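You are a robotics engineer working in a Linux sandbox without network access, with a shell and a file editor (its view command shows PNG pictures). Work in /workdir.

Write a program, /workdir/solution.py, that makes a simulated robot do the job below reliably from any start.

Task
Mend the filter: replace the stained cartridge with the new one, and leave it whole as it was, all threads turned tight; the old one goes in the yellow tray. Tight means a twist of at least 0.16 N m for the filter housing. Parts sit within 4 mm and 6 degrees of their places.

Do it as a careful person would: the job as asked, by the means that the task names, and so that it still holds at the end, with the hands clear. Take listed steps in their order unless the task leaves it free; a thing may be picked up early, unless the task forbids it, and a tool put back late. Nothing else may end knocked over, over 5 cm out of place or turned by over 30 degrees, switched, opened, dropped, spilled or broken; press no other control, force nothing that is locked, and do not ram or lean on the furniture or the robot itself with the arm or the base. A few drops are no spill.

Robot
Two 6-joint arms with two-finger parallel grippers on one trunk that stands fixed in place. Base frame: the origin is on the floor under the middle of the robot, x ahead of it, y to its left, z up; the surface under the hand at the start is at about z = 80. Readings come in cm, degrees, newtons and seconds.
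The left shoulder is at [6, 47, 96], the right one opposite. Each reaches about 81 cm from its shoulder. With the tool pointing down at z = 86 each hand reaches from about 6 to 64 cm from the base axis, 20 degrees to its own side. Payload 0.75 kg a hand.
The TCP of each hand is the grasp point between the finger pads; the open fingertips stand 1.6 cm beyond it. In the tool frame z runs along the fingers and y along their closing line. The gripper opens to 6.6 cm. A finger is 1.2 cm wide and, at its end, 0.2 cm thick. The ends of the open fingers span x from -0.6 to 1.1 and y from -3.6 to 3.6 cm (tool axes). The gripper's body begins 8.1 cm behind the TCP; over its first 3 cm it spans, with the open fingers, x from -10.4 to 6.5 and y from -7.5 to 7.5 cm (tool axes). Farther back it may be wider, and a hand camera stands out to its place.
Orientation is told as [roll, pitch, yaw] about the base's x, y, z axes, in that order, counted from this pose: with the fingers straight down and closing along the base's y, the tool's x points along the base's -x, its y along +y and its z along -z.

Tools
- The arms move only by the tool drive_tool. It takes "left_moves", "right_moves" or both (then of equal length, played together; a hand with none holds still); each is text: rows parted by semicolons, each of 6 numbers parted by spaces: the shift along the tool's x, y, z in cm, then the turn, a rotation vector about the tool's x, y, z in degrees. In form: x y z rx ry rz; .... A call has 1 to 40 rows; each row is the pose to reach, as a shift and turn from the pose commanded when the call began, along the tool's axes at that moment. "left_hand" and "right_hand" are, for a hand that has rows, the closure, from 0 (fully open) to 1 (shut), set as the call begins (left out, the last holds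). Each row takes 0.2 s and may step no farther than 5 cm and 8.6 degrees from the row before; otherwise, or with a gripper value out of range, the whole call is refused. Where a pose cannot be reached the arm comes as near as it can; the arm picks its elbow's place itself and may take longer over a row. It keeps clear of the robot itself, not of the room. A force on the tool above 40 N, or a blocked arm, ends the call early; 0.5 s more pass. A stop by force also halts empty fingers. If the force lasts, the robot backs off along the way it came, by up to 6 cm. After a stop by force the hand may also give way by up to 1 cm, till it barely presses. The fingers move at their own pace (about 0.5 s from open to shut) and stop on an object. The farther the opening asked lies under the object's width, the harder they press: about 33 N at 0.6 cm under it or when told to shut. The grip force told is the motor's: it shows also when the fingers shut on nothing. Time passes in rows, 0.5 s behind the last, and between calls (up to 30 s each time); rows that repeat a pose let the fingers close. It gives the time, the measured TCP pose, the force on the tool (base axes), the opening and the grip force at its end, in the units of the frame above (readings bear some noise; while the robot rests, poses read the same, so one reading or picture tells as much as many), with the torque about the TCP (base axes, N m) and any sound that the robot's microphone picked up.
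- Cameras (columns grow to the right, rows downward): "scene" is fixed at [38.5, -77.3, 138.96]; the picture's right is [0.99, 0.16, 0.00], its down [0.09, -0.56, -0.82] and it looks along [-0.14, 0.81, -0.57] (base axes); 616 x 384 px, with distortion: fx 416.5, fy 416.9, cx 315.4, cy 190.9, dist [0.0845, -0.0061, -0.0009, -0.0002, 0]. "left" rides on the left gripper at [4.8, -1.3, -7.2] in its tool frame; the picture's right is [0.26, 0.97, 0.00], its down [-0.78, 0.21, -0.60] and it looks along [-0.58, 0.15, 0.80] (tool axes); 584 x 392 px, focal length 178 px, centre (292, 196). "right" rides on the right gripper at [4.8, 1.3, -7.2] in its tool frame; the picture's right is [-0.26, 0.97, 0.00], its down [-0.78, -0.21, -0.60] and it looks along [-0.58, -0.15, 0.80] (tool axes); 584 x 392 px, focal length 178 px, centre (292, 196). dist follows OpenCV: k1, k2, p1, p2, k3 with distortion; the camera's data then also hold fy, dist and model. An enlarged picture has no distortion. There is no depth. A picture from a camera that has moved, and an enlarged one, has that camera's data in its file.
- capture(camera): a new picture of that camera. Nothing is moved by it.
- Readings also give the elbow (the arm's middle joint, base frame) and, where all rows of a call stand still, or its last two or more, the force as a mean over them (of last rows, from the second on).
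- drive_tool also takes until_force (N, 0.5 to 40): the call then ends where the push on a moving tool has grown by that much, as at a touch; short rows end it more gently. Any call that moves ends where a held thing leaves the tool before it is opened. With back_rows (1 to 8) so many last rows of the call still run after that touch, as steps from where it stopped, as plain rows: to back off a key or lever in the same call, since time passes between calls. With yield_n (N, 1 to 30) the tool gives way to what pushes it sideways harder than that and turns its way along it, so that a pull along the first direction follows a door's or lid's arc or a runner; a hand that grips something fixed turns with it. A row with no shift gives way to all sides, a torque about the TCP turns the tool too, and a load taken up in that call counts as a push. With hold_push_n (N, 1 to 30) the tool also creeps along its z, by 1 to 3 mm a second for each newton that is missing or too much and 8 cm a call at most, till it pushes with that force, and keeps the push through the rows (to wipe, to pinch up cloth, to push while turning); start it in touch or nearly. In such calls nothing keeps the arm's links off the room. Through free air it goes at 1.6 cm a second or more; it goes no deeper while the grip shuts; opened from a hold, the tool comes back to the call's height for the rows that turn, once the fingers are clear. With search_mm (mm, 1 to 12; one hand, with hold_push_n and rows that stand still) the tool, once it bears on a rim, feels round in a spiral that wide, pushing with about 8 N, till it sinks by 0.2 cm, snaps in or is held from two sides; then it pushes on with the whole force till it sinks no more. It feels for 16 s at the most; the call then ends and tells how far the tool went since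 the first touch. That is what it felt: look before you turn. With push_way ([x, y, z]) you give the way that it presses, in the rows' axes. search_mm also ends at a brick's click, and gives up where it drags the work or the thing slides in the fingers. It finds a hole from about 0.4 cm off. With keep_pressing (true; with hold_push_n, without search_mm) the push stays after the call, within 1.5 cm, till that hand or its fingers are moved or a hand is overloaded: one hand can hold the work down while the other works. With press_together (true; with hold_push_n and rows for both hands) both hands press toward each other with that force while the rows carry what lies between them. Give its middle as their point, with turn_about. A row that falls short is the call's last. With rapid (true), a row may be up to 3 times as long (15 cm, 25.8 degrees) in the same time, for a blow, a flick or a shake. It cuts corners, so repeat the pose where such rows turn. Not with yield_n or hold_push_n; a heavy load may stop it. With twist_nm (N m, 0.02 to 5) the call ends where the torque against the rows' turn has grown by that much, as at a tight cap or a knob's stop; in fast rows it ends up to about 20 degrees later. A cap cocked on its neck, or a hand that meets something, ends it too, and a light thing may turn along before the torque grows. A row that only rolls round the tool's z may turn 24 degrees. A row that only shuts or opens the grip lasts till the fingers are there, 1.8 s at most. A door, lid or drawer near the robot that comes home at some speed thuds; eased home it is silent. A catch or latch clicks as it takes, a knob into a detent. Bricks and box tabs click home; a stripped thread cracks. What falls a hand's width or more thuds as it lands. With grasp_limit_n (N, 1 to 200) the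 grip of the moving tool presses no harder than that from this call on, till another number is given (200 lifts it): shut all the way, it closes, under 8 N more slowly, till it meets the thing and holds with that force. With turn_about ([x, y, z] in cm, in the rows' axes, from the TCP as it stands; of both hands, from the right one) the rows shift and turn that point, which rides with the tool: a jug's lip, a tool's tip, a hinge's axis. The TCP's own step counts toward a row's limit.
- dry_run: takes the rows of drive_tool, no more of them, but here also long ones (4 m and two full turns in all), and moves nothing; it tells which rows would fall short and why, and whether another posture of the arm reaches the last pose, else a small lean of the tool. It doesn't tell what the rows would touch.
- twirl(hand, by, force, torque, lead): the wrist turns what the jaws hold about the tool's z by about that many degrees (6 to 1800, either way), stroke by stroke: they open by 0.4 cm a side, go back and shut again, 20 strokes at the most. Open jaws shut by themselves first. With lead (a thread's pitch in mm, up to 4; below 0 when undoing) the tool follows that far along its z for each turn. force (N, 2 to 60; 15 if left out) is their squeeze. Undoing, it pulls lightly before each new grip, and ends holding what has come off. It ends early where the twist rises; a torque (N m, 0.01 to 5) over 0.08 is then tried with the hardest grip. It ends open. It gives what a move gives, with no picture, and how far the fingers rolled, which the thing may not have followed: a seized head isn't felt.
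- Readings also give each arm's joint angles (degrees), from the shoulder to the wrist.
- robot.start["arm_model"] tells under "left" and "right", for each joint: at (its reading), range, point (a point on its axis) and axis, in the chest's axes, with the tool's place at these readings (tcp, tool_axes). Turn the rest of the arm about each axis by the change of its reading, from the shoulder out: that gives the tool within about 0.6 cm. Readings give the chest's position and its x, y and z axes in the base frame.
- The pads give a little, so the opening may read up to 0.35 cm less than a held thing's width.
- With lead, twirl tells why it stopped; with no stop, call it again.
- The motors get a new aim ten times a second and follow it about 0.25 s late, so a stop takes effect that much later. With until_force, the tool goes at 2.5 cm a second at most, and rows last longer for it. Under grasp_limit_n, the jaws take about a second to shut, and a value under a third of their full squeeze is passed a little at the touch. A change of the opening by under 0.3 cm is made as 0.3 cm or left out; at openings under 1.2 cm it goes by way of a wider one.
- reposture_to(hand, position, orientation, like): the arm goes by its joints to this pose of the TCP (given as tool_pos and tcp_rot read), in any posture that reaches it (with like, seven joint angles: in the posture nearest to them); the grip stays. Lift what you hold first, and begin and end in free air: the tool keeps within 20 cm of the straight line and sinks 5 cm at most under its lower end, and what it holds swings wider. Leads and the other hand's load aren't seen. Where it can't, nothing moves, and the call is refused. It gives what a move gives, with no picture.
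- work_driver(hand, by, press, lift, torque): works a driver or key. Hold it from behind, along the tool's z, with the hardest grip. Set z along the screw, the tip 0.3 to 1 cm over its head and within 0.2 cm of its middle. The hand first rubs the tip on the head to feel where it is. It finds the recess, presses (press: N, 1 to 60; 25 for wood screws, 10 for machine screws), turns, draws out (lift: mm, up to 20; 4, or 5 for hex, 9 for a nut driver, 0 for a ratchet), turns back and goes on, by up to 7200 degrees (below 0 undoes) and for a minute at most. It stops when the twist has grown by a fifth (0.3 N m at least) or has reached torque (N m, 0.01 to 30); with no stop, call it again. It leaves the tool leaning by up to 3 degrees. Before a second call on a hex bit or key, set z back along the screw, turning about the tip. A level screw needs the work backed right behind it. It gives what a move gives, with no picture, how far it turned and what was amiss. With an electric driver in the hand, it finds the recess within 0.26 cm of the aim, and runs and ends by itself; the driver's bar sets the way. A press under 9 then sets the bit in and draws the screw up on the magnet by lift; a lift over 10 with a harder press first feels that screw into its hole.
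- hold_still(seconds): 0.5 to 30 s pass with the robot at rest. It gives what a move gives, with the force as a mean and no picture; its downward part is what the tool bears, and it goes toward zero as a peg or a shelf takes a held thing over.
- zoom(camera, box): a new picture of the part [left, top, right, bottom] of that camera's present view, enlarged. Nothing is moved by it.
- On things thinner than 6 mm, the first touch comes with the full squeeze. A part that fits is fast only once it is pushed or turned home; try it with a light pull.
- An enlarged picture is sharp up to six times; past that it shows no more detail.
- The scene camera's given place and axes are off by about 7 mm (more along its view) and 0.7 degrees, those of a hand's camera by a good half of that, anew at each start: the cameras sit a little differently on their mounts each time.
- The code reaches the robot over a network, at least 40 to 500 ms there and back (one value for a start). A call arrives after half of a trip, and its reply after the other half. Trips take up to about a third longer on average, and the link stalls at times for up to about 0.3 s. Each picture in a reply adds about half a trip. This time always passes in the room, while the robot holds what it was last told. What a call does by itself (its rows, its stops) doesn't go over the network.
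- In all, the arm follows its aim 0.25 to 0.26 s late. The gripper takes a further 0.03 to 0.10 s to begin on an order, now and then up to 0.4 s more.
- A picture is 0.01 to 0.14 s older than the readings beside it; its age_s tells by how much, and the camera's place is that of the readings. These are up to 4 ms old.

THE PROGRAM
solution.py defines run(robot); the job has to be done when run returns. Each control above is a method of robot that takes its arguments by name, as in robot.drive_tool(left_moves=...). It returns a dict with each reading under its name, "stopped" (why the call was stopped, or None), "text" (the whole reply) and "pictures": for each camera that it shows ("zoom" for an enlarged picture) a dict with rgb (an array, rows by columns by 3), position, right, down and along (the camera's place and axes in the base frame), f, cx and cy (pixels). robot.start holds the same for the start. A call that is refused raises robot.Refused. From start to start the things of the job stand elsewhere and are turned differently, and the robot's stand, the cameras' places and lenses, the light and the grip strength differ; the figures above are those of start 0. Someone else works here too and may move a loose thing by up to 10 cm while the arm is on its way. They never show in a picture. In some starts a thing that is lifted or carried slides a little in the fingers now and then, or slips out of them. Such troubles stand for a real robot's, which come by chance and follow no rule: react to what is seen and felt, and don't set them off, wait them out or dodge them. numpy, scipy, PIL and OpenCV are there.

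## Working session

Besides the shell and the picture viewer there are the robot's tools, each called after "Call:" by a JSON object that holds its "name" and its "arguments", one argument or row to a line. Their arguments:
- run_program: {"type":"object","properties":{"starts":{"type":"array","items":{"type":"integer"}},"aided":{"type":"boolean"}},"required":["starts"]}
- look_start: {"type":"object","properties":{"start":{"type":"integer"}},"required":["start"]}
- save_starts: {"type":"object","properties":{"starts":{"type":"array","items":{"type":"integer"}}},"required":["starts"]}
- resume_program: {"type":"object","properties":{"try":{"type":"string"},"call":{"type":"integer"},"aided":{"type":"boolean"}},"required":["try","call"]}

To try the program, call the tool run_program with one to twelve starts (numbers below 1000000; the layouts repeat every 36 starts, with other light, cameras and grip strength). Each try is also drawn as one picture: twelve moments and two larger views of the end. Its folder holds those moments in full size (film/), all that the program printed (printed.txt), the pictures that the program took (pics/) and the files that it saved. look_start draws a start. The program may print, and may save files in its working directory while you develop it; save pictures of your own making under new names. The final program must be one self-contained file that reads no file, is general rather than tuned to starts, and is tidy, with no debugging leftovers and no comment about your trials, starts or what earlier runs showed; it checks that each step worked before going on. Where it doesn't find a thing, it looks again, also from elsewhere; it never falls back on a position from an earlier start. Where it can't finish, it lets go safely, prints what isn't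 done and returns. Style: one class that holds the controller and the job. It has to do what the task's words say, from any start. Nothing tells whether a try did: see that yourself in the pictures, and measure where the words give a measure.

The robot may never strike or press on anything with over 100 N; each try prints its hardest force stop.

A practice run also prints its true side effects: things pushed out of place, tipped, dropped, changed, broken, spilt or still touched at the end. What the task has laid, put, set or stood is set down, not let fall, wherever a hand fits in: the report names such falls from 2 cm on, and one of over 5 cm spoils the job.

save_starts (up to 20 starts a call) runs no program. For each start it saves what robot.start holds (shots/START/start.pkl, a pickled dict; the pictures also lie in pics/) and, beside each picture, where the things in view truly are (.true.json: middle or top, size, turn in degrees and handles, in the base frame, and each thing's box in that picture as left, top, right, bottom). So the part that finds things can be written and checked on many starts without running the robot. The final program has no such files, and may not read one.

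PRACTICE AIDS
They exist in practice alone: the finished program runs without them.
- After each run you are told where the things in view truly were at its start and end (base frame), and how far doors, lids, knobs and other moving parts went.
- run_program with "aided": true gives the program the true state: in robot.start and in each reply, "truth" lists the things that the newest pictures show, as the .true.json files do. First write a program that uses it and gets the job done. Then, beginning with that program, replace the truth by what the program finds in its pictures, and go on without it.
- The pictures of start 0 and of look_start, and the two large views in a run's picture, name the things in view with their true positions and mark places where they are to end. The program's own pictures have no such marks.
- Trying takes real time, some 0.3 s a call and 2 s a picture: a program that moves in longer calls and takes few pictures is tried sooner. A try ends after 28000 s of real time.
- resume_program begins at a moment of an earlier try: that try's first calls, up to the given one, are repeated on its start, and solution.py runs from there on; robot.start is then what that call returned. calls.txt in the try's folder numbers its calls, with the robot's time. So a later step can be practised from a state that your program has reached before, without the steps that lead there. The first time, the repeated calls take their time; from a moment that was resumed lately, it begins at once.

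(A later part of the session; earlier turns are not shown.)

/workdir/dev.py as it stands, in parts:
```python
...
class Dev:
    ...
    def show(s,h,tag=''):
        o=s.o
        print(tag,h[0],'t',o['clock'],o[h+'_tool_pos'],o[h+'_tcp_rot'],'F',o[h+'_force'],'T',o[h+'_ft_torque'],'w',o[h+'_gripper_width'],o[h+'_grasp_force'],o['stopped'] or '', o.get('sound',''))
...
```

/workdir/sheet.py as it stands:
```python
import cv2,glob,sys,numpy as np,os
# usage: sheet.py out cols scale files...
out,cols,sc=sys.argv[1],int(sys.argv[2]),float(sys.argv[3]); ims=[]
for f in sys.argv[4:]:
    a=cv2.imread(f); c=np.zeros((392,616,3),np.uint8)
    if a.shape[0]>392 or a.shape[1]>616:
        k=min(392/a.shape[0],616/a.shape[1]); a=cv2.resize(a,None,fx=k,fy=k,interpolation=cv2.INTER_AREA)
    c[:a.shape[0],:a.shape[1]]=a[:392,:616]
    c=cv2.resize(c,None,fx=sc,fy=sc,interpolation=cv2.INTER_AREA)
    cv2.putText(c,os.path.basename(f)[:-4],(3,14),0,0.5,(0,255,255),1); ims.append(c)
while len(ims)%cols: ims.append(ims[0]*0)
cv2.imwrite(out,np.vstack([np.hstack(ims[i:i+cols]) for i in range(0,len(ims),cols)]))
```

Call:
{"name": "run_program", "arguments": {
  "starts": [10,3,7],
  "aided": true
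}}

```text
start 10: the program ran to its end; ended at 87 s after 56 calls; force stops 0; side effects: none; picture: runs/010_start10/film.png
truly, at the start (base frame, cm): cartridge middle [48.5, 11.3, 84.6], turned 83.0 degrees; filter housing middle [46.5, -5.0, 90.0], turned -90.0 degrees; stained cartridge middle [46.5, -5.0, 88.8], turned -90.0 degrees; scrap top [45.0, -27.5, 80.4], turned -88.0 degrees; yellow tray middle [45.0, -27.5, 81.1], turned -88.0 degrees; water filter base middle [46.5, -8.8, 87.0], turned -90.0 degrees; mug middle [64.0, -36.0, 84.7], turned -120.0 degrees; rice cooker heat dial middle [69.3, -18.8, 85.2], turned to 210.0 degrees (shut 210.0, open 0.0); small sauce bowl middle [64.5, -7.0, 82.5], turned -120.0 degrees; striped tea towel middle [46.1, -54.7, 80.1], its own corners [[34.8, -41.3, 80.1], [34.4, -67.0, 80.1], [56.6, -67.7, 80.3], [57.1, -42.0, 80.1]], 100% lying open; small rice bowl middle [53.2, 34.0, 82.8], turned -100.0 degrees; dial middle [65.0, 4.0, 84.8], turned to 0.0 degrees (shut 0.0, open 355.0)
truly, at the end (base frame, cm): cartridge middle [48.5, 11.3, 84.6], turned 83.0 degrees; filter housing middle [46.5, -5.0, 90.0], turned -90.0 degrees; stained cartridge middle [46.5, -5.0, 88.8], turned -90.0 degrees; scrap top [45.0, -27.5, 80.4], turned -88.0 degrees; yellow tray middle [45.0, -27.5, 81.1], turned -88.0 degrees; small rice bowl middle [53.2, 34.0, 82.8], turned -100.0 degrees; striped tea towel middle [46.1, -54.7, 80.1], its own corners [[34.8, -41.3, 80.1], [34.4, -67.0, 80.1], [56.6, -67.7, 80.3], [57.1, -42.0, 80.1]], 100% lying open; mug middle [64.0, -36.0, 84.7], turned -120.0 degrees; water filter base middle [46.5, -8.8, 87.0], turned -90.0 degrees
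truly, parts that move: rice cooker heat dial turns from 210 (shut) to 0 (open) degrees: 210 at the start, 210 to 210 on the way, 210 at the end; dial turns from 0 (shut) to 355 (open) degrees: 0 at the start, 0 to 0 on the way, 0 at the end; induction plate heat dial turns from 210 (shut) to 0 (open) degrees: 210 at the start, 210 to 210 on the way, 210 at the end; pepper mill's head turns from 0 (shut) to 360 (open) degrees: 0 at the start, 0 to 0 on the way, 0 at the end
 r t 11.5 [40.41, -11.55, 105.86] [0.1, -29.2, 45.7] F [-2.4, -2.3, -1.6] T [-0.06, 0.07, -0.05] w 6.6 0.1  
 r t 13.9 [44.47, -6.95, 102.16] [-0.2, -29.9, 46.3] F [-2.9, -3.7, -2.1] T [-0.06, 0.04, 0.01] w 6.6 0.1  
 r t 17.0 [46.41, -4.82, 100.99] [-0.2, -30.1, 46.3] F [-3.9, -3.3, -1.7] T [0.0, -0.03, -0.02] w 6.6 0.0  
 r t 20.4 [46.69, -4.98, 101.04] [0.3, -30.0, -3.8] F [-4.4, -5.7, -2.5] T [0.02, 0.02, 0.06] w 6.6 0.1  
 r t 24.1 [46.52, -4.44, 99.86] [-0.3, -28.9, 45.9] F [2.2, 4.1, 0.3] T [0.0, -0.01, -0.06] w 6.6 0.2  
 r t 27.6 [46.29, -5.27, 102.18] [-0.5, -30.6, 96.3] F [-4.8, -3.9, -2.2] T [-0.04, 0.0, -0.05] w 6.6 0.0  
 r t 31.0 [46.94, -5.04, 100.12] [0.1, -44.4, 46.2] F [3.9, 3.2, -0.5] T [-0.07, -0.01, 0.03] w 6.6 0.1  
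 r t 33.6 [41.74, -9.97, 100.23] [-0.4, -45.5, 46.1] F [3.1, 2.7, -0.9] T [-0.03, 0.04, 0.02] w 6.6 0.0  
 r t 36.9 [45.94, -5.17, 108.74] [0.2, -45.4, 46.1] F [-2.9, -3.4, -2.0] T [0.01, -0.01, 0.01] w 6.6 0.1  
 r t 40.2 [36.84, -15.0, 103.09] [0.0, -0.5, 46.2] F [-1.8, -3.3, -1.7] T [0.04, 0.0, -0.03] w 6.6 0.1  
 r t 44.6 [36.86, -14.96, 102.81] [0.1, 0.1, -43.3] F [-1.2, -0.2, 0.2] T [0.0, 0.0, 0.04] w 6.6 0.1  
 l t 52.0 [41.83, 1.6, 105.48] [1.1, -48.8, -52.4] F [-1.6, 2.5, -0.8] T [0.07, 0.02, 0.07] w 6.6 0.1  
 l t 54.5 [44.71, -2.68, 102.04] [0.1, -50.0, -52.3] F [-2.4, 2.1, -1.0] T [0.09, 0.04, 0.03] w 6.6 0.1  
 l t 57.5 [46.48, -5.01, 101.23] [0.0, -50.4, -52.3] F [-2.5, 4.4, -1.1] T [-0.03, -0.05, 0.01] w 6.6 0.1  
 l t 60.0 [46.37, -5.36, 100.82] [-0.4, -50.3, -76.8] F [-4.2, 3.3, 0.2] T [0.03, 0.0, 0.05] w 6.6 0.1  
 l t 62.7 [46.78, -5.1, 99.82] [-0.2, -49.0, -52.1] F [4.0, -4.9, 0.6] T [0.06, 0.02, -0.01] w 6.6 0.0  
 l t 65.3 [46.23, -4.75, 102.38] [-0.2, -51.0, -27.0] F [-2.4, 4.8, -0.7] T [0.01, -0.01, -0.02] w 6.6 0.0  
 l t 68.1 [46.43, -5.48, 99.79] [0.7, -64.0, -52.7] F [3.0, -5.1, -0.6] T [0.03, 0.07, 0.0] w 6.6 0.0  
 l t 70.6 [42.17, 0.51, 100.45] [-0.4, -65.4, -51.9] F [2.6, -3.9, 0.0] T [0.04, 0.04, -0.02] w 6.6 0.1  
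 l t 74.3 [46.1, -4.52, 108.69] [-0.7, -65.9, -51.5] F [-3.6, 2.9, -0.8] T [-0.02, 0.01, 0.02] w 6.6 0.1  
 l t 78.3 [38.35, 5.86, 103.09] [0.2, 0.2, -52.4] F [-3.5, 5.2, -1.9] T [-0.05, -0.03, -0.05] w 6.6 0.0  
 l t 82.8 [38.11, 6.05, 102.14] [1.0, 0.0, 38.2] F [0.2, 0.1, -1.1] T [-0.03, 0.01, -0.04] w 6.6 0.0

start 3: the program ran to its end; ended at 64 s after 56 calls; force stops 0; side effects: none; picture: runs/010_start3/film.png
truly, at the start (base frame, cm): cartridge middle [38.3, 29.8, 84.6], turned -128.0 degrees; filter housing middle [36.5, 10.0, 90.0], turned -90.0 degrees; stained cartridge middle [36.5, 10.0, 88.8], turned -90.0 degrees; scrap top [35.0, -12.5, 80.4], turned -88.0 degrees; yellow tray middle [35.0, -12.5, 81.1], turned -88.0 degrees; water filter base middle [36.5, 6.2, 87.0], turned -90.0 degrees; dial middle [55.0, 19.0, 84.8], turned to 0.0 degrees (shut 0.0, open 355.0); small rice bowl middle [43.2, 49.0, 82.8], turned -100.0 degrees; ginger root middle [53.5, 27.0, 81.1], turned -10.0 degrees; pepper mill's head middle [65.0, 15.0, 94.7], turned to 0.0 degrees (shut 0.0, open 360.0); induction plate heat dial middle [56.4, 44.0, 83.7], turned to 210.0 degrees (shut 210.0, open 0.0); kitchen timer middle [55.0, 19.0, 81.7], turned -100.0 degrees; mug middle [54.0, -21.0, 84.7], turned -120.0 degrees; rice cooker heat dial middle [59.3, -3.8, 85.2], turned to 210.0 degrees (shut 210.0, open 0.0); small sauce bowl middle [54.5, 8.0, 82.5], turned -120.0 degrees; pepper mill middle [65.0, 15.0, 86.1], turned -90.0 degrees
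truly, at the end (base frame, cm): cartridge middle [38.3, 29.8, 84.6], turned -128.0 degrees; filter housing middle [36.5, 10.0, 90.0], turned -90.0 degrees; stained cartridge middle [36.5, 10.0, 88.8], turned -90.0 degrees; scrap top [35.0, -12.5, 80.4], turned -88.0 degrees; striped tea towel middle [36.1, -39.7, 80.1], its own corners [[24.8, -26.2, 80.1], [24.4, -52.0, 80.1], [46.6, -52.7, 80.3], [47.1, -26.9, 80.1]], 100% lying open; small rice bowl middle [43.2, 49.0, 82.8], turned -100.0 degrees; induction plate heat dial middle [56.4, 44.0, 83.7], turned to 210.0 degrees (shut 210.0, open 0.0); ginger root middle [53.5, 27.0, 81.1], turned -10.0 degrees; yellow tray middle [35.0, -12.5, 81.1], turned -88.0 degrees; kettle switch middle [59.7, -39.1, 83.8], turned to 0.0 degrees (shut 0.0, open 14.0); dial middle [55.0, 19.0, 84.8], turned to 0.0 degrees (shut 0.0, open 355.0); mug middle [54.0, -21.0, 84.7], turned -120.0 degrees; water filter base middle [36.5, 6.2, 87.0], turned -90.0 degrees; kitchen timer middle [55.0, 19.0, 81.7], turned -100.0 degrees; kettle lid middle [70.4, -36.6, 101.5], turned to -0.0 degrees (shut 0.0, open 82.0); pepper mill's head middle [65.0, 15.0, 94.7], turned to 0.0 degrees (shut 0.0, open 360.0)
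truly, parts that move: dial turns from 0 (shut) to 355 (open) degrees: 0 at the start, 0 to 0 on the way, 0 at the end; pepper mill's head turns from 0 (shut) to 360 (open) degrees: 0 at the start, 0 to 0 on the way, 0 at the end; induction plate heat dial turns from 210 (shut) to 0 (open) degrees: 210 at the start, 210 to 210 on the way, 210 at the end; rice cooker heat dial turns from 210 (shut) to 0 (open) degrees: 210 at the start, 210 to 210 on the way, 210 at the end; kettle lid turns from 0 (shut) to 82 (open) degrees: -0 at the start, -0 to -0 on the way, -0 at the end; kettle switch turns from 0 (shut) to 14 (open) degrees: 0 at the start, 0 to 0 on the way, 0 at the end
 r t 9.2 [32.51, 2.32, 105.05] [-0.5, -48.6, 61.7] F [-1.8, -3.1, -1.3] T [-0.1, 0.02, -0.02] w 6.6 0.0  
 r t 10.8 [34.97, 7.62, 102.2] [-0.4, -49.9, 62.3] F [-2.6, -4.4, 0.1] T [-0.07, 0.05, 0.02] w 6.6 0.1  
 r t 12.6 [36.11, 10.42, 101.02] [0.3, -50.2, 62.5] F [-3.3, -3.8, -0.5] T [0.05, -0.07, 0.01] w 6.6 0.1  
 r t 14.3 [37.05, 9.7, 101.1] [0.3, -50.5, 36.2] F [-1.5, -5.2, -0.2] T [0.03, -0.03, 0.04] w 6.6 0.0  
 r t 16.2 [36.3, 10.5, 99.87] [-0.6, -48.6, 62.2] F [2.2, 5.3, 1.1] T [-0.05, 0.04, -0.03] w 6.6 0.1  
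 r t 18.0 [36.44, 9.63, 102.19] [-0.4, -51.0, 87.2] F [-3.7, -4.0, -1.0] T [0.0, 0.05, -0.01] w 6.6 0.2  
 r t 20.2 [37.03, 10.11, 99.91] [1.7, -64.4, 60.3] F [3.0, 3.9, -0.6] T [-0.05, 0.06, 0.01] w 6.6 0.0  
 r t 21.8 [32.95, 3.87, 100.34] [-1.8, -65.2, 63.4] F [2.1, 3.7, -0.4] T [-0.05, 0.06, 0.03] w 6.6 0.2  
 r t 23.8 [33.17, 5.12, 102.78] [-1.5, -65.9, 64.0] F [-2.4, -3.2, -1.0] T [0.06, 0.0, 0.02] w 6.6 0.1  
 r t 27.2 [30.09, -2.05, 103.11] [0.1, -0.5, 61.8] F [-2.4, -5.7, -1.6] T [0.02, 0.0, -0.01] w 6.6 0.1  
 r t 30.8 [30.08, -2.16, 102.61] [-0.5, 0.1, -28.3] F [3.4, 4.7, 2.7] T [0.0, 0.05, 0.05] w 6.6 0.2  
 l t 36.9 [31.49, 16.75, 105.78] [0.7, -29.3, -50.4] F [-0.7, 1.6, -0.9] T [-0.01, -0.01, 0.04] w 6.6 0.1  
 l t 38.5 [34.46, 12.26, 102.09] [0.1, -29.8, -50.6] F [-1.9, 2.7, -1.8] T [0.06, -0.01, -0.01] w 6.6 0.1  
 l t 40.4 [36.35, 9.85, 100.96] [-0.1, -29.8, -50.8] F [-2.7, 2.0, -1.5] T [0.04, 0.01, 0.05] w 6.6 0.1  
 l t 43.1 [36.42, 9.67, 101.08] [0.4, -30.1, -100.9] F [-2.7, 2.0, -1.5] T [0.04, -0.02, 0.02] w 6.6 0.0  
 l t 45.8 [37.08, 10.04, 100.67] [-0.3, -30.0, -50.6] F [2.9, -2.2, 1.0] T [0.01, 0.07, -0.05] w 6.6 0.0  
 l t 48.5 [36.23, 10.25, 101.38] [-0.2, -30.2, -0.1] F [-2.1, 3.3, -0.8] T [-0.01, 0.01, -0.01] w 6.6 0.1  
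 l t 51.2 [36.43, 9.48, 100.67] [0.5, -44.4, -51.2] F [1.7, -3.0, 1.6] T [0.0, 0.03, 0.0] w 6.6 0.1  
 l t 52.8 [32.08, 15.22, 100.16] [-0.8, -45.3, -50.0] F [1.3, -2.8, 0.3] T [0.01, 0.02, 0.01] w 6.6 0.0  
 l t 54.9 [36.07, 10.59, 107.92] [0.0, -45.2, -50.2] F [-1.6, 2.7, -1.3] T [-0.03, -0.03, 0.01] w 6.6 0.1  
 l t 57.4 [27.74, 20.7, 103.43] [0.2, -0.6, -50.7] F [-2.3, 1.6, -0.3] T [-0.04, -0.06, 0.04] w 6.6 0.0  
 l t 61.0 [27.87, 20.57, 103.08] [-0.3, -0.2, 39.4] F [0.5, -0.4, 1.1] T [0.0, 0.04, -0.04] w 6.6 0.0

start 7: the program ran to its end; ended at 69 s after 56 calls; force stops 0; side effects: none; picture: runs/010_start7/film.png
truly, at the start (base frame, cm): cartridge middle [41.1, 20.2, 84.6], turned 24.0 degrees; filter housing middle [36.5, 0.0, 90.0], turned -90.0 degrees; stained cartridge middle [36.5, 0.0, 88.8], turned -90.0 degrees; scrap top [35.0, -22.5, 80.4], turned -88.0 degrees; yellow tray middle [35.0, -22.5, 81.1], turned -88.0 degrees; water filter base middle [36.5, -3.8, 87.0], turned -90.0 degrees; dial middle [55.0, 9.0, 84.8], turned to 0.0 degrees (shut 0.0, open 355.0); ginger root middle [53.5, 17.0, 81.1], turned -10.0 degrees; kitchen timer middle [55.0, 9.0, 81.7], turned -100.0 degrees; mug middle [54.0, -31.0, 84.7], turned -120.0 degrees; rice cooker heat dial middle [59.3, -13.8, 85.2], turned to 210.0 degrees (shut 210.0, open 0.0); small rice bowl middle [43.2, 39.0, 82.8], turned -100.0 degrees; pepper mill's head middle [65.0, 5.0, 94.7], turned to 0.0 degrees (shut 0.0, open 360.0); small sauce bowl middle [54.5, -2.0, 82.5], turned -120.0 degrees; induction plate heat dial middle [56.4, 34.0, 83.7], turned to 210.0 degrees (shut 210.0, open 0.0); pepper mill middle [65.0, 5.0, 86.1], turned -90.0 degrees
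truly, at the end (base frame, cm): cartridge middle [41.1, 20.2, 84.6], turned 24.0 degrees; filter housing middle [36.5, 0.0, 90.0], turned -90.0 degrees; stained cartridge middle [36.5, 0.0, 88.8], turned -90.0 degrees; scrap top [35.0, -22.5, 80.4], turned -88.0 degrees; small rice bowl middle [43.2, 39.0, 82.8], turned -100.0 degrees; striped tea towel middle [36.1, -49.7, 80.1], its own corners [[24.8, -36.2, 80.1], [24.4, -62.0, 80.1], [46.6, -62.7, 80.3], [47.1, -36.9, 80.1]], 100% lying open; yellow tray middle [35.0, -22.5, 81.1], turned -88.0 degrees; mug middle [54.0, -31.0, 84.7], turned -120.0 degrees; induction plate heat dial middle [56.4, 34.0, 83.7], turned to 210.0 degrees (shut 210.0, open 0.0); kettle switch middle [59.7, -49.1, 83.8], turned to 0.0 degrees (shut 0.0, open 14.0); ginger root middle [53.5, 17.0, 81.1], turned -10.0 degrees; kettle lid middle [70.4, -46.6, 101.5], turned to -0.0 degrees (shut 0.0, open 82.0); rice cooker heat dial middle [59.3, -13.8, 85.2], turned to 210.0 degrees (shut 210.0, open 0.0); dial middle [55.0, 9.0, 84.8], turned to 0.0 degrees (shut 0.0, open 355.0); water filter base middle [36.5, -3.8, 87.0], turned -90.0 degrees
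truly, parts that move: dial turns from 0 (shut) to 355 (open) degrees: 0 at the start, 0 to 0 on the way, 0 at the end; rice cooker heat dial turns from 210 (shut) to 0 (open) degrees: 210 at the start, 210 to 210 on the way, 210 at the end; pepper mill's head turns from 0 (shut) to 360 (open) degrees: 0 at the start, 0 to 0 on the way, 0 at the end; induction plate heat dial turns from 210 (shut) to 0 (open) degrees: 210 at the start, 210 to 210 on the way, 210 at the end; kettle lid turns from 0 (shut) to 82 (open) degrees: -0 at the start, -0 to -0 on the way, -0 at the end; kettle switch turns from 0 (shut) to 14 (open) degrees: 0 at the start, 0 to 0 on the way, 0 at the end
 r t 9.3 [32.2, -7.21, 105.67] [-0.2, -28.7, 56.5] F [-2.4, -2.6, -1.3] T [-0.06, 0.02, -0.03] w 6.6 0.1  
 r t 11.1 [34.98, -2.44, 102.1] [0.0, -29.9, 57.2] F [-2.3, -4.0, -1.1] T [-0.07, 0.02, -0.04] w 6.6 0.0  
 r t 13.0 [36.37, 0.12, 100.95] [0.0, -30.4, 57.4] F [-1.8, -4.3, -1.0] T [0.04, 0.01, 0.02] w 6.6 0.1  
 r t 15.8 [36.5, 0.26, 101.22] [0.1, -30.1, 7.1] F [-2.0, -5.0, -1.1] T [0.03, 0.05, 0.04] w 6.6 0.1  
 r t 18.6 [36.45, 0.27, 100.05] [-0.2, -29.2, 57.1] F [1.8, 4.9, -0.4] T [-0.04, 0.03, -0.03] w 6.6 0.1  
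 r t 21.4 [36.4, -0.29, 101.83] [-0.6, -30.3, 107.0] F [-3.9, -4.2, -0.2] T [-0.03, -0.02, -0.04] w 6.6 0.0  
 r t 24.1 [36.83, 0.18, 100.32] [0.6, -44.5, 57.3] F [2.8, 3.3, 0.2] T [-0.06, 0.01, 0.04] w 6.6 0.0  
 r t 25.9 [32.8, -5.78, 100.36] [-0.7, -45.3, 57.3] F [2.3, 2.6, 0.4] T [-0.04, 0.0, 0.0] w 6.6 0.0  
 r t 28.3 [35.83, -0.57, 108.12] [0.2, -45.2, 56.9] F [-2.5, -3.0, -1.2] T [0.02, 0.0, 0.01] w 6.6 0.0  
 r t 30.9 [29.01, -11.38, 103.31] [0.2, -0.5, 57.0] F [-2.9, -3.3, -1.9] T [0.0, -0.06, -0.05] w 6.6 0.1  
 r t 34.7 [29.05, -11.57, 102.96] [0.1, -0.2, -32.4] F [0.4, 1.6, 1.9] T [-0.02, 0.02, 0.02] w 6.6 0.2  
 l t 40.8 [32.27, 7.17, 105.8] [0.6, -29.0, -56.9] F [-1.9, 2.7, -1.6] T [0.09, -0.01, 0.0] w 6.6 0.0  
 l t 42.5 [34.94, 2.49, 101.91] [0.3, -29.9, -57.3] F [-1.9, 3.3, -0.9] T [0.05, 0.02, 0.01] w 6.6 0.0  
 l t 44.5 [36.35, 0.04, 101.26] [0.3, -30.2, -57.4] F [-2.3, 4.3, -1.1] T [-0.04, -0.02, -0.01] w 6.6 0.1  
 l t 47.3 [36.36, -0.51, 100.93] [-0.5, -30.4, -106.9] F [-3.8, 4.9, -1.2] T [0.0, -0.05, 0.03] w 6.6 0.1  
 l t 50.1 [36.83, -0.05, 100.15] [0.2, -29.2, -57.3] F [1.4, -2.7, -0.2] T [-0.02, -0.02, -0.02] w 6.6 0.1  
 l t 52.9 [36.38, 0.22, 101.87] [-0.7, -30.6, -6.5] F [-1.9, 5.1, -1.0] T [-0.01, 0.02, -0.04] w 6.6 0.1  
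 l t 55.7 [36.39, -0.42, 100.22] [-0.1, -44.5, -57.3] F [2.4, -4.0, -0.8] T [0.0, 0.03, 0.02] w 6.6 0.2  
 l t 57.5 [32.59, 5.75, 100.31] [0.0, -45.2, -57.2] F [2.1, -3.5, 0.0] T [0.06, 0.0, -0.02] w 6.6 0.0  
 l t 59.9 [36.14, 0.57, 108.15] [-0.1, -45.5, -57.0] F [-2.3, 2.9, -1.2] T [-0.03, -0.01, 0.05] w 6.6 0.1  
 l t 62.4 [29.1, 11.44, 103.4] [-0.1, -0.7, -56.8] F [-2.1, 2.0, -1.2] T [0.04, -0.04, 0.01] w 6.6 0.1  
 l t 66.2 [29.01, 11.68, 103.06] [0.1, 0.0, 32.6] F [-0.4, -0.2, 1.3] T [0.03, 0.0, -0.04] w 6.6 0.0
```

```bash
cd /workdir; ls runs/010*
```

```text
runs/010_start10:
calls.txt
film
film.png
log.pkl
pics
printed.txt
solution.py

runs/010_start3:
calls.txt
film
film.png
log.pkl
pics
printed.txt
solution.py

runs/010_start7:
calls.txt
film
film.png
log.pkl
pics
printed.txt
solution.py
```

```bash
cd /workdir; cat > v1.py <<'E'
import pickle,cv2,numpy as np
L=pickle.load(open('runs/010_start10/log.pkl','rb'))
print([(i,l['cam']) for i,l in enumerate(L)])
for k,i in enumerate([4,6,8,9,10,13,15,16,24]): cv2.imwrite(f'pics/t{k}_{i}.png',L[i]['pic']['rgb'][:,:,::-1])
E
rm -f pics/t*.png; python3 v1.py; python3 sheet.py pics/s.png 3 0.85 pics/t*.png
```

```text
[(0, 'scene'), (1, 'left'), (2, 'right'), (3, 'scene'), (4, 'zscene'), (5, 'zscene'), (6, 'zscene'), (7, 'right'), (8, 'right'), (9, 'zright'), (10, 'right'), (11, 'right'), (12, 'right'), (13, 'right'), (14, 'right'), (15, 'right'), (16, 'zright'), (17, 'right'), (18, 'right'), (19, 'right'), (20, 'left'), (21, 'left'), (22, 'zleft'), (23, 'left'), (24, 'left'), (25, 'left'), (26, 'left'), (27, 'left'), (28, 'left'), (29, 'zleft'), (30, 'left'), (31, 'left'), (32, 'left')]
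```

View /workdir/pics/s.png

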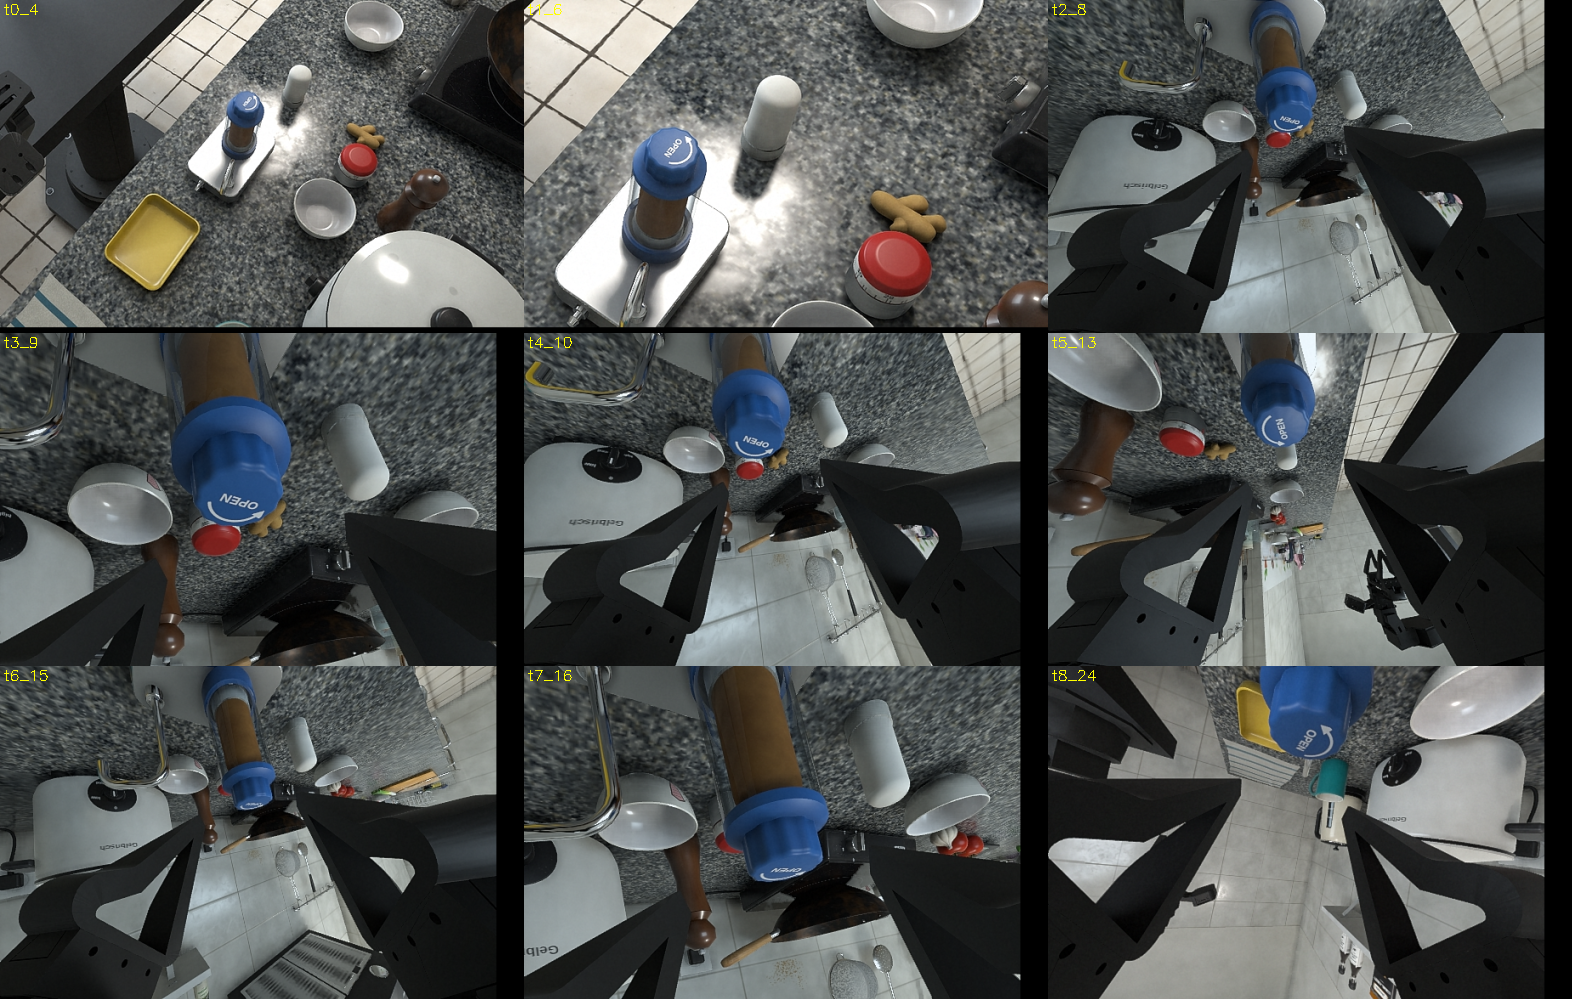

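```bash
mkdir -p /workdir/src; cd /workdir; cat > src/a_geom.py <<'E'
"""Replace the cartridge of a counter-top water filter with two light, compliant arms."""
from types import SimpleNamespace

import cv2
import numpy as np
from scipy.optimize import least_squares
from scipy.spatial.transform import Rotation

# Lengths are in cm and angles in degrees. A pose is a pair (position, rotation matrix).
COUNTER = 80.0
UP = np.array([0.0, 0.0, 1.0])
TOOL_DOWN = np.diag([-1.0, 1.0, -1.0])

# The chart is a top view of the counter's grain; its rows run along x, its columns along y.
CELL = 0.125
CHART_ORIGIN = np.array([18.0, -55.0])
CHART_SHAPE = (496, 920)


# ---------------------------------------------------------------- geometry

def turn(vector):
    return Rotation.from_rotvec(np.radians(vector)).as_matrix()


def turn_vector(rotation):
    return np.degrees(Rotation.from_matrix(rotation).as_rotvec())


def unit(vector):
    return vector / np.linalg.norm(vector, axis=-1, keepdims=True)


def leaning(heading, lean):
    """Tool axes with the fingers leaning out of the vertical toward a heading, closing line level."""
    return turn([0, 0, heading]) @ turn([0, -lean, 0]) @ TOOL_DOWN


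def make_view(picture):
    axes = np.array([picture['right'], picture['down'], picture['along']], float).T
    dist = picture.get('dist')
    return SimpleNamespace(
        rgb=np.asarray(picture['rgb']), pos=np.array(picture['position'], float),
        rot=Rotation.from_matrix(axes).as_matrix(),
        f=np.array([picture['f'], picture.get('fy') or picture['f']]),
        centre=np.array([picture['cx'], picture['cy']]) - 0.5,
        dist=None if dist is None else np.array(dist, float))


def posed(view, pos, rot):
    return SimpleNamespace(**{**vars(view), 'pos': pos, 'rot': rot})


def nudged(view, step):
    return posed(view, view.pos + step[:3], turn(step[3:6]) @ view.rot)


def project(view, points):
    """Pixels of points; what lies behind the camera lands far outside the picture."""
    local = (points - view.pos) @ view.rot
    flat = np.clip(local[..., :2] / np.maximum(local[..., 2:], 1e-3), -9, 9)
    if view.dist is not None:
        k1, k2, p1, p2, k3 = view.dist
        x, y = flat[..., 0], flat[..., 1]
        r2 = np.minimum(x * x + y * y, 2.0)
        gain = 1 + r2 * (k1 + r2 * (k2 + r2 * k3))
        flat = np.stack([x * gain + 2 * p1 * x * y + p2 * (r2 + 2 * x * x),
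                         y * gain + 2 * p2 * x * y + p1 * (r2 + 2 * y * y)], -1)
    return flat * view.f + view.centre


def rays(view, pixels):
    flat = (np.asarray(pixels, float) - view.centre) / view.f
    if view.dist is not None:
        flat = cv2.undistortPoints(flat.reshape(-1, 1, 2), np.eye(3), view.dist).reshape(flat.shape)
    return unit(np.concatenate([flat, np.ones_like(flat[..., :1])], -1) @ view.rot.T)


def on_level(view, pixels, height=COUNTER):
    way = rays(view, pixels)
    return view.pos + way * (height - view.pos[2]) / np.minimum(way[..., 2:], -1e-3)


def in_picture(view, pixels, margin=1):
    rows, cols = view.rgb.shape[:2]
    return ((pixels >= margin) & (pixels <= [cols - 1 - margin, rows - 1 - margin])).all(-1)


def sample(image, pixels):
    grid = np.asarray(pixels, np.float32)
    values = cv2.remap(image, grid.reshape(len(grid), -1, 2), None, cv2.INTER_LINEAR,
                       borderMode=cv2.BORDER_REPLICATE)
    return values.reshape(grid.shape[:-1] + image.shape[2:])


def blur(image, sigma):
    return cv2.GaussianBlur(image, (0, 0), sigma)


# ---------------------------------------------------------------- where a camera truly is

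def cell_points(cells, height=COUNTER):
    flat = CHART_ORIGIN + CELL * np.asarray(cells, float)
    return np.concatenate([flat, np.full_like(flat[..., :1], height)], -1)


CHART_POINTS = cell_points(np.moveaxis(np.indices(CHART_SHAPE), 0, -1))


def grain(view):
    """The counter's grain as this view shows it from above, and how sharp it is in each cell."""
    pixels = project(view, CHART_POINTS).astype(np.float32)
    a, b = np.gradient(pixels, axis=(0, 1))
    area = np.abs(a[..., 0] * b[..., 1] - a[..., 1] * b[..., 0])
    sharp = area / (np.sqrt((a * a + b * b).sum(-1)) + 1e-6) * in_picture(view, pixels)
    light = np.log(cv2.cvtColor(view.rgb, cv2.COLOR_RGB2GRAY).astype(np.float32) + 12)
    top = sample(blur(light, 0.5), pixels)
    band = blur(top, 0.8) - blur(top, 3.5)
    return band / np.sqrt(blur(band * band, 6) + 0.03 ** 2), np.where(sharp > 0.16, sharp, 0)


def match_grain(view, chart, reach, most=220):
    """Pixels of the view and the points of the chart whose grain they show."""
    top, sharp = grain(view)
    half, reach = 14, int(reach / CELL)
    side = 2 * half + 1
    usable = cv2.erode(sharp, np.ones((side - 6, side - 6), np.uint8), borderValue=0)
    usable *= cv2.blur((np.abs(top) > 0.45).astype(np.float32), (side, side)) > 0.3
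    usable[:half], usable[-half:], usable[:, :half], usable[:, -half:] = 0, 0, 0, 0
    cells = np.argwhere(usable[::12, ::12] > 0) * 12
    luck = np.random.default_rng(0).random(len(cells))
    cells = cells[np.argsort(luck / np.minimum(usable[tuple(cells.T)], 1) ** 1.5)[:most]]
    padded = np.pad(chart, half + reach)
    seen, found = [], []
    for i, j in cells:
        score = cv2.matchTemplate(padded[i:i + side + 2 * reach, j:j + side + 2 * reach],
                                  top[i - half:i + half + 1, j - half:j + half + 1], cv2.TM_CCOEFF_NORMED)
        _, best, _, (v, u) = cv2.minMaxLoc(score)
        if best > 0.42 and 0 < u < 2 * reach and 0 < v < 2 * reach:
            peak = [0.5 * (lo - hi) / (lo + hi - 2 * best - 1e-9)
                    for lo, hi in (score[[u - 1, u + 1], v], score[u, [v - 1, v + 1]])]
            seen.append((i, j))
            found.append(np.array([i + u - reach, j + v - reach]) + peak)
    if not seen:
        return np.zeros((0, 2)), np.zeros((0, 3))
    return project(view, cell_points(seen)), cell_points(found)


def agreeing_turn(view, pixels, points):
    """The turn of the camera that most matches agree on, and which ones these are."""
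    seen, wanted = rays(view, pixels), unit(points - view.pos)
    best, agree = np.eye(3), np.zeros(len(seen), bool)
    for pair in np.random.default_rng(0).integers(len(seen), size=(150, 2)):
        left, _, right = np.linalg.svd(wanted[pair].T @ seen[pair])
        rotation = left @ np.diag([1, 1, np.linalg.det(left @ right)]) @ right
        near = np.linalg.norm(seen @ rotation.T - wanted, axis=1) < 0.02
        if np.trace(rotation) > 2.94 and near.sum() > agree.sum():
            best, agree = rotation, near
    return best, agree


def locate(view, chart, reach):
    """The view at the pose where it fits the chart, or None if it shows too little of the counter."""
    for rough, span in ((True, reach), (False, 1.2), (False, 0.5)):
        pixels, points = match_grain(view, chart, span)
        if len(pixels) < 8:
            return None
        guess = view
        if rough:
            rotation, agree = agreeing_turn(view, pixels, points)
            if agree.sum() < 6:
                return None
            guess, pixels, points = posed(view, view.pos, rotation @ view.rot), pixels[agree], points[agree]
        scale = view.f[0] / 180

        def misfit(step):
            error = (project(nudged(guess, step), points) - pixels) / scale
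            return np.r_[error.ravel(), step[:3] * (1.0 if rough else 0.2), step[3:] * 0.05]

        fit = least_squares(misfit, np.zeros(6), loss='cauchy', f_scale=1.0 if rough else 0.4)
        view = nudged(guess, fit.x)
    good = np.linalg.norm(fit.fun[:-6].reshape(-1, 2), axis=1) < 0.8
    view.support = int(good.sum())
    view.spread = 0.3 * np.sqrt(np.diag(np.linalg.inv(fit.jac.T @ fit.jac)))
    return view if view.support >= 15 else None


def draw_chart(views):
    total, weight = np.zeros((2,) + CHART_SHAPE, np.float32)
    for view in views:
        top, sharp = grain(view)
        busy = np.clip(cv2.blur((np.abs(top) > 0.45).astype(np.float32), (11, 11)) * 2, 0, 1)
        share = np.minimum(sharp, 1) ** 2 * busy ** 3
        total += share * top
        weight += share
    return total / (weight + 0.01)


def adjust(views, given, spreads):
    """Move all views together till they agree on a flat counter, staying near their given poses."""
    links = []
    for b, fixed in enumerate(views):
        chart = draw_chart([fixed])
        for a in range(b):
            pixels, points = match_grain(views[a], chart, 1.0, 120)
            if len(pixels) >= 12:
                links.append((a, b, pixels, project(fixed, points)))

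    def misfit(steps):
        moved = [nudged(view, step) for view, step in zip(views, steps.reshape(-1, 6))]
        errors = [(on_level(moved[a], here) - on_level(moved[b], there))[:, :2].ravel() / 0.05
                  for a, b, here, there in links]
        errors = [np.sign(e) * np.sqrt(np.log1p(e * e)) for e in errors]
        priors = [np.r_[(view.pos - start.pos) / spread[0], turn_vector(view.rot @ start.rot.T) / spread[1]]
                  for view, start, spread in zip(moved, given, spreads)]
        return np.concatenate(errors + priors)

    steps = least_squares(misfit, np.zeros(6 * len(views)), max_nfev=40).x.reshape(-1, 6)
    return [nudged(view, step) for view, step in zip(views, steps)]
E
cat > t_reg.py <<'E'
import sys,pickle,time
exec(open('src/a_geom.py').read())
np.set_printoptions(precision=2,suppress=True,linewidth=200)
def rot(rpy): return Rotation.from_euler('xyz',rpy,degrees=True).as_matrix()@TOOL_DOWN
def survey(L,keys):
    sc=make_view(L[4]['pic']); chart=draw_chart([sc]); views=[sc]; given=[sc]; sp=[(0.7,0.5)]
    for i in keys:
        g=make_view(L[i]['pic']); v=locate(g,chart,5)
        if v is not None: views.append(v); given.append(g); sp.append((0.8,4)); chart=draw_chart(views)
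        else: print('fail key',i)
    t=time.time()
    for _ in range(2): views=adjust(views,given,sp)
    print('adjust',time.time()-t,'scene moved',views[0].pos-sc.pos,turn_vector(views[0].rot@sc.rot.T))
    return views,draw_chart(views)
if __name__=='__main__':
  for run in sys.argv[1:]:
    L=pickle.load(open(f'runs/{run}/log.pkl','rb'))
    views,chart=survey(L,[1,2,18,31])
    cv2.imwrite('pics/chart.png',np.clip(chart*50+128,0,255).astype(np.uint8))
    out={}
    for i,l in enumerate(L):
        if l['cam'] not in('left','right'): continue
        g=make_view(l['pic']); t=time.time(); v=locate(g,chart,5); t=time.time()-t
        if v is None: print(i,l['cam'],'FAIL'); continue
        h=l['cam']; p=np.array(l['o'][h+'_tool_pos']); R=rot(l['o'][h+'_tcp_rot'])
        E=v.rot@g.rot.T; tcp=v.pos+E@(p-g.pos); out[i]=v
        print(i,h[0],v.support,'%.2f %.2f'%(v.spread[:3].max(),v.spread[3:].max()),'dTCP',tcp-p,'dR',turn_vector(E),'tool:',R.T@(tcp-p),R.T@turn_vector(E))
    pickle.dump((views,chart,out),open(f'runs/{run}/reg.pkl','wb'))
E
python3 t_reg.py 010_start10
```

```text
adjust 2.0788156986236572 scene moved [-0.02  0.42 -0.89] [ 0.29 -0.14  0.47]
1 l 130 0.02 0.03 dTCP [ 0.19 -0.22 -0.34] dR [-1.6   2.8  -4.36] tool: [-0.19 -0.22  0.33] [1.56 2.72 4.42]
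2 r 177 0.02 0.03 dTCP [-0.47 -0.16  0.02] dR [ 1.58 -0.15 -1.6 ] tool: [ 0.47 -0.16 -0.02] [-1.6  -0.14  1.58]
7 r 145 0.03 0.05 dTCP [-0.68 -0.54  0.21] dR [ 2.3   0.57 -1.61] tool: [ 0.65  0.11 -0.61] [-0.97 -1.25  2.39]
8 r 143 0.02 0.05 dTCP [-0.75 -0.6   0.25] dR [ 2.31  0.59 -1.62] tool: [ 0.7   0.13 -0.69] [-0.95 -1.26  2.42]
10 r 135 0.02 0.05 dTCP [-0.78 -0.58  0.28] dR [ 2.29  0.61 -1.6 ] tool: [ 0.69  0.16 -0.72] [-0.95 -1.23  2.41]
11 r 122 0.02 0.05 dTCP [-0.93 -0.24  0.07] dR [ 2.59  0.4  -1.01] tool: [ 0.76 -0.29 -0.51] [-1.71  0.56  2.16]
12 r 126 0.02 0.05 dTCP [-0.8  -0.58  0.31] dR [ 2.27  0.58 -1.64] tool: [ 0.7   0.16 -0.74] [-0.96 -1.22  2.4 ]
13 r 103 0.04 0.05 dTCP [-0.48 -0.77  0.27] dR [ 1.53  0.54 -1.96] tool: [ 0.48  0.56 -0.6 ] [ 0.68 -1.56  1.89]
14 r 111 0.03 0.06 dTCP [-0.76 -0.7   0.27] dR [ 2.57  0.84 -1.53] tool: [ 0.54  0.07 -0.91] [-0.64 -1.28  2.77]
15 r 144 0.02 0.05 dTCP [-0.68 -0.67  0.25] dR [ 2.56  0.83 -1.6 ] tool: [ 0.49  0.02 -0.86] [-0.53 -1.25  2.82]
17 r 120 0.04 0.06 dTCP [-0.79 -0.73  0.22] dR [ 2.6   0.94 -1.28] tool: [ 0.59  0.06 -0.92] [-0.83 -1.24  2.66]
18 r 164 0.02 0.03 dTCP [-0.56 -0.39  0.14] dR [ 1.65 -0.1  -1.7 ] tool: [ 0.66  0.14 -0.15] [-1.06 -1.26  1.71]
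19 r 88 0.03 0.06 dTCP [-0.48 -0.05  0.2 ] dR [ 1.81  0.3  -1.67] tool: [ 0.31 -0.36 -0.2 ] [-1.12  1.46  1.67]
20 l 113 0.03 0.05 dTCP [ 0.51 -0.33  0.19] dR [ 0.79 -0.6  -1.62] tool: [-0.51  0.2   0.31] [0.59 0.23 1.8 ]
21 l 94 0.03 0.06 dTCP [ 0.59 -0.22  0.26] dR [ 0.83 -0.66 -1.48] tool: [-0.55  0.33  0.25] [0.47 0.25 1.74]
23 l 76 0.04 0.05 dTCP [ 0.61 -0.19  0.25] dR [ 0.84 -0.67 -1.58] tool: [-0.52  0.37  0.24] [0.55 0.26 1.82]
24 l 102 0.04 0.05 dTCP [ 0.39 -0.5   0.72] dR [-1.11 -1.75 -2.06] tool: [-0.92  0.26 -0.02] [ 0.66 -1.46  2.45]
25 l 73 0.03 0.05 dTCP [ 0.61 -0.14  0.25] dR [ 0.75 -0.61 -1.67] tool: [-0.51  0.4   0.2 ] [0.65 0.22 1.8 ]
26 l 103 0.03 0.06 dTCP [ 0.68  0.27 -0.12] dR [ 2.06  0.91 -1.41] tool: [-0.21  0.55  0.45] [0.2  1.75 1.99]
27 l 65 0.08 0.10 dTCP [0.99 0.23 0.33] dR [ 1.28 -1.2  -0.14] tool: [-0.48  0.93  0.24] [-0.63  0.28  1.62]
28 l 85 0.05 0.08 dTCP [0.93 0.09 0.33] dR [ 1.5  -1.57  0.72] tool: [-0.51  0.79  0.32] [-1.56  0.23  1.66]
30 l 100 0.13 0.13 dTCP [0.9  0.09 0.16] dR [ 1.17 -1.28 -0.61] tool: [-0.35  0.77  0.37] [-0.15  0.14  1.83]
31 l 145 0.02 0.03 dTCP [ 0.1  -0.7  -0.36] dR [-1.72  2.38 -4.49] tool: [-0.62 -0.35  0.35] [2.92 0.08 4.5 ]
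32 l 74 0.03 0.05 dTCP [-0.11  0.26 -0.31] dR [-2.05  2.54 -4.39] tool: [-0.07  0.26  0.32] [0.04 3.19 4.44]
```

```bash
cd /workdir; python3 t_reg.py 010_start3 010_start7 | awk '/adjust|FAIL|fail/'; cat > t_err.py <<'E'
import sys,pickle
exec(open('src/a_geom.py').read())
np.set_printoptions(precision=2,suppress=True,linewidth=200)
def rot(rpy): return Rotation.from_euler('xyz',rpy,degrees=True).as_matrix()@TOOL_DOWN
def fk(m,q):
    R=np.eye(3); t=np.array([0,0,96.]); ax=[];pt=[]
    for j in (0,1,3,4,5,6):
        a=np.array(m['axis'][j]);p=np.array(m['point'][j]); ax.append(R@a); pt.append(R@p+t)
        Q=turn(a*(q[j]-m['at'][j])); t=t+R@(p-Q@p); R=R@Q
    return R@np.array(m['tcp'])+t,R@np.array(m['tool_axes']).T,np.array(ax),np.array(pt)
def feats(m,q,mode):
    p,R,ax,pt=fk(m,q); k=np.pi/180
    J=np.r_[np.cross(ax,p-pt).T*k,ax.T]
    Z=np.zeros((3,3)); S=lambda v:np.cross(np.eye(3),v)
    cols=[J*2.0, np.r_[R,Z]*0.4, np.r_[Z,R]*0.5, np.r_[np.eye(3),Z]*0.7, np.r_[-S(p-[40,0,80])*k,np.eye(3)]*0.5]
    if mode>0:
        masses=[(pt[2]*.5+pt[1]*.5,1,1.0),(pt[4]*.6+pt[2]*.4,2,1.0),(pt[5],4,1.0)]
        tau=np.array([sum(w*np.cross(c-pt[j],-UP)@ax[j] for c,l,w in masses if l>=j) for j in range(6)])
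        cols.append(J*tau*np.array([0,.01,.015,.05,.05,0]))
    if mode>1:
        cols.append(((p-[40,0,80])*0.01).tolist()+[0,0,0]); cols[-1]=np.array(cols[-1])[:,None]
    return np.hstack(cols)
for run in ('010_start10','010_start3','010_start7'):
    L=pickle.load(open(f'runs/{run}/log.pkl','rb')); views,chart,out=pickle.load(open(f'runs/{run}/reg.pkl','rb'))
    M=L[0]['o']['arm_model']
    for h in ('left','right'):
      for mode in (0,1,2):
        A=[];Y=[];fe=[]
        for i,v in out.items():
            l=L[i]
            if l['cam']!=h: continue
            g=make_view(l['pic']); p=np.array(l['o'][h+'_tool_pos']); E=v.rot@g.rot.T
            Y.append(np.r_[v.pos+E@(p-g.pos)-p,turn_vector(E)]); A.append(feats(M[h],l['o'][h+'_joint angles'],mode))
            fe.append(np.linalg.norm(fk(M[h],l['o'][h+'_joint angles'])[0]-p))
        A=np.array(A);Y=np.array(Y); W=1/np.array([.07]*3+[.15]*3)
        def fit(ix):
            a=(A[ix]*W[:,None]).reshape(-1,A.shape[2]); return np.linalg.solve(a.T@a+np.eye(a.shape[1]),a.T@(Y[ix]*W).ravel())
        n=len(Y); loo=np.array([Y[i]-A[i]@fit([j for j in range(n) if j!=i]) for i in range(n)])
        x=fit(list(range(n)))
        print(run,h,mode,'std',Y.std(0),'loo',np.sqrt((loo**2).mean(0)),'dq',x[:6]*2,'he',x[6:9]*.4,'fk %.2f'%max(fe))
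E
python3 t_err.py
```

```text
adjust 2.1661441326141357 scene moved [ 0.96 -0.12 -0.65] [-0.15  0.09 -0.35]
adjust 2.314013719558716 scene moved [ 0.47 -0.21 -0.81] [0.37 0.69 0.11]
010_start10 left 0 std [0.33 0.3  0.32 1.37 1.61 1.61] loo [0.09 0.05 0.07 0.06 0.07 0.11] dq [-1.01 -0.07 -0.49  2.84  0.61 -4.88] he [-0.69  0.19  0.07] fk 0.08
010_start10 left 1 std [0.33 0.3  0.32 1.37 1.61 1.61] loo [0.08 0.05 0.07 0.05 0.08 0.12] dq [-0.99  0.23 -0.85  2.82  0.51 -4.88] he [-0.69  0.2   0.11] fk 0.08
010_start10 left 2 std [0.33 0.3  0.32 1.37 1.61 1.61] loo [0.06 0.04 0.06 0.06 0.07 0.11] dq [-0.98 -0.26 -0.44  2.8   0.52 -4.88] he [-0.64  0.23  0.22] fk 0.08
010_start10 right 0 std [0.15 0.23 0.08 0.4  0.33 0.22] loo [0.05 0.06 0.05 0.04 0.05 0.03] dq [ 0.13 -0.08 -0.26  0.91 -1.02  1.74] he [ 0.19  0.11 -0.41] fk 0.07
010_start10 right 1 std [0.15 0.23 0.08 0.4  0.33 0.22] loo [0.04 0.06 0.05 0.05 0.07 0.02] dq [ 0.11  0.38 -0.5   0.92 -1.09  1.71] he [ 0.2   0.1  -0.37] fk 0.07
010_start10 right 2 std [0.15 0.23 0.08 0.4  0.33 0.22] loo [0.02 0.02 0.03 0.02 0.05 0.02] dq [ 0.14 -0.2  -0.09  0.87 -1.06  1.76] he [ 0.22  0.08 -0.26] fk 0.07
010_start3 left 0 std [0.1  0.18 0.28 0.93 0.86 0.51] loo [0.03 0.02 0.02 0.05 0.06 0.04] dq [-0.21 -0.47 -0.15 -0.06 -1.44  3.6 ] he [-0.19  0.17  0.4 ] fk 0.08
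010_start3 left 1 std [0.1  0.18 0.28 0.93 0.86 0.51] loo [0.02 0.02 0.02 0.06 0.07 0.03] dq [-0.21 -0.56  0.1  -0.06 -1.43  3.6 ] he [-0.19  0.17  0.39] fk 0.08
010_start3 left 2 std [0.1  0.18 0.28 0.93 0.86 0.51] loo [0.03 0.02 0.02 0.06 0.07 0.03] dq [-0.21 -0.55  0.08 -0.06 -1.43  3.61] he [-0.19  0.17  0.4 ] fk 0.08
010_start3 right 0 std [0.26 0.23 0.15 0.24 0.25 0.63] loo [0.27 0.19 0.1  0.18 0.16 0.53] dq [ 0.82  0.17 -0.35 -0.79 -1.89 -0.66] he [ 0.55 -0.06  0.21] fk 0.09
010_start3 right 1 std [0.26 0.23 0.15 0.24 0.25 0.63] loo [0.27 0.19 0.11 0.19 0.16 0.53] dq [ 0.81  0.16 -0.35 -0.78 -1.78 -0.63] he [ 0.55 -0.06  0.16] fk 0.09
010_start3 right 2 std [0.26 0.23 0.15 0.24 0.25 0.63] loo [0.27 0.19 0.11 0.2  0.16 0.53] dq [ 0.84 -0.1  -0.16 -0.8  -1.78 -0.64] he [ 0.56 -0.07  0.2 ] fk 0.09
010_start7 left 0 std [0.13 0.23 0.23 0.54 0.77 0.64] loo [0.07 0.09 0.07 0.03 0.02 0.04] dq [-0.87  0.13 -0.27  2.32 -1.6  -1.98] he [-0.03 -0.07 -0.15] fk 0.07
010_start7 left 1 std [0.13 0.23 0.23 0.54 0.77 0.64] loo [0.06 0.08 0.07 0.07 0.05 0.04] dq [-0.87  0.84 -1.02  2.32 -1.71 -1.99] he [-0.03 -0.06 -0.11] fk 0.07
010_start7 left 2 std [0.13 0.23 0.23 0.54 0.77 0.64] loo [0.02 0.02 0.02 0.03 0.03 0.04] dq [-0.8   0.15 -0.4   2.24 -1.69 -1.95] he [-0.01 -0.03  0.03] fk 0.07
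010_start7 right 0 std [0.22 0.27 0.17 0.56 0.64 0.53] loo [0.05 0.12 0.08 0.05 0.06 0.08] dq [ 0.42 -0.07 -0.22 -0.35 -2.11  1.8 ] he [ 0.2   0.15 -0.45] fk 0.09
010_start7 right 1 std [0.22 0.27 0.17 0.56 0.64 0.53] loo [0.05 0.1  0.09 0.07 0.08 0.08] dq [ 0.41  0.54 -0.86 -0.35 -2.2   1.78] he [ 0.21  0.14 -0.42] fk 0.09
010_start7 right 2 std [0.22 0.27 0.17 0.56 0.64 0.53] loo [0.02 0.04 0.03 0.06 0.05 0.07] dq [ 0.51 -0.28 -0.14 -0.44 -2.17  1.85] he [ 0.23  0.1  -0.24] fk 0.09
```

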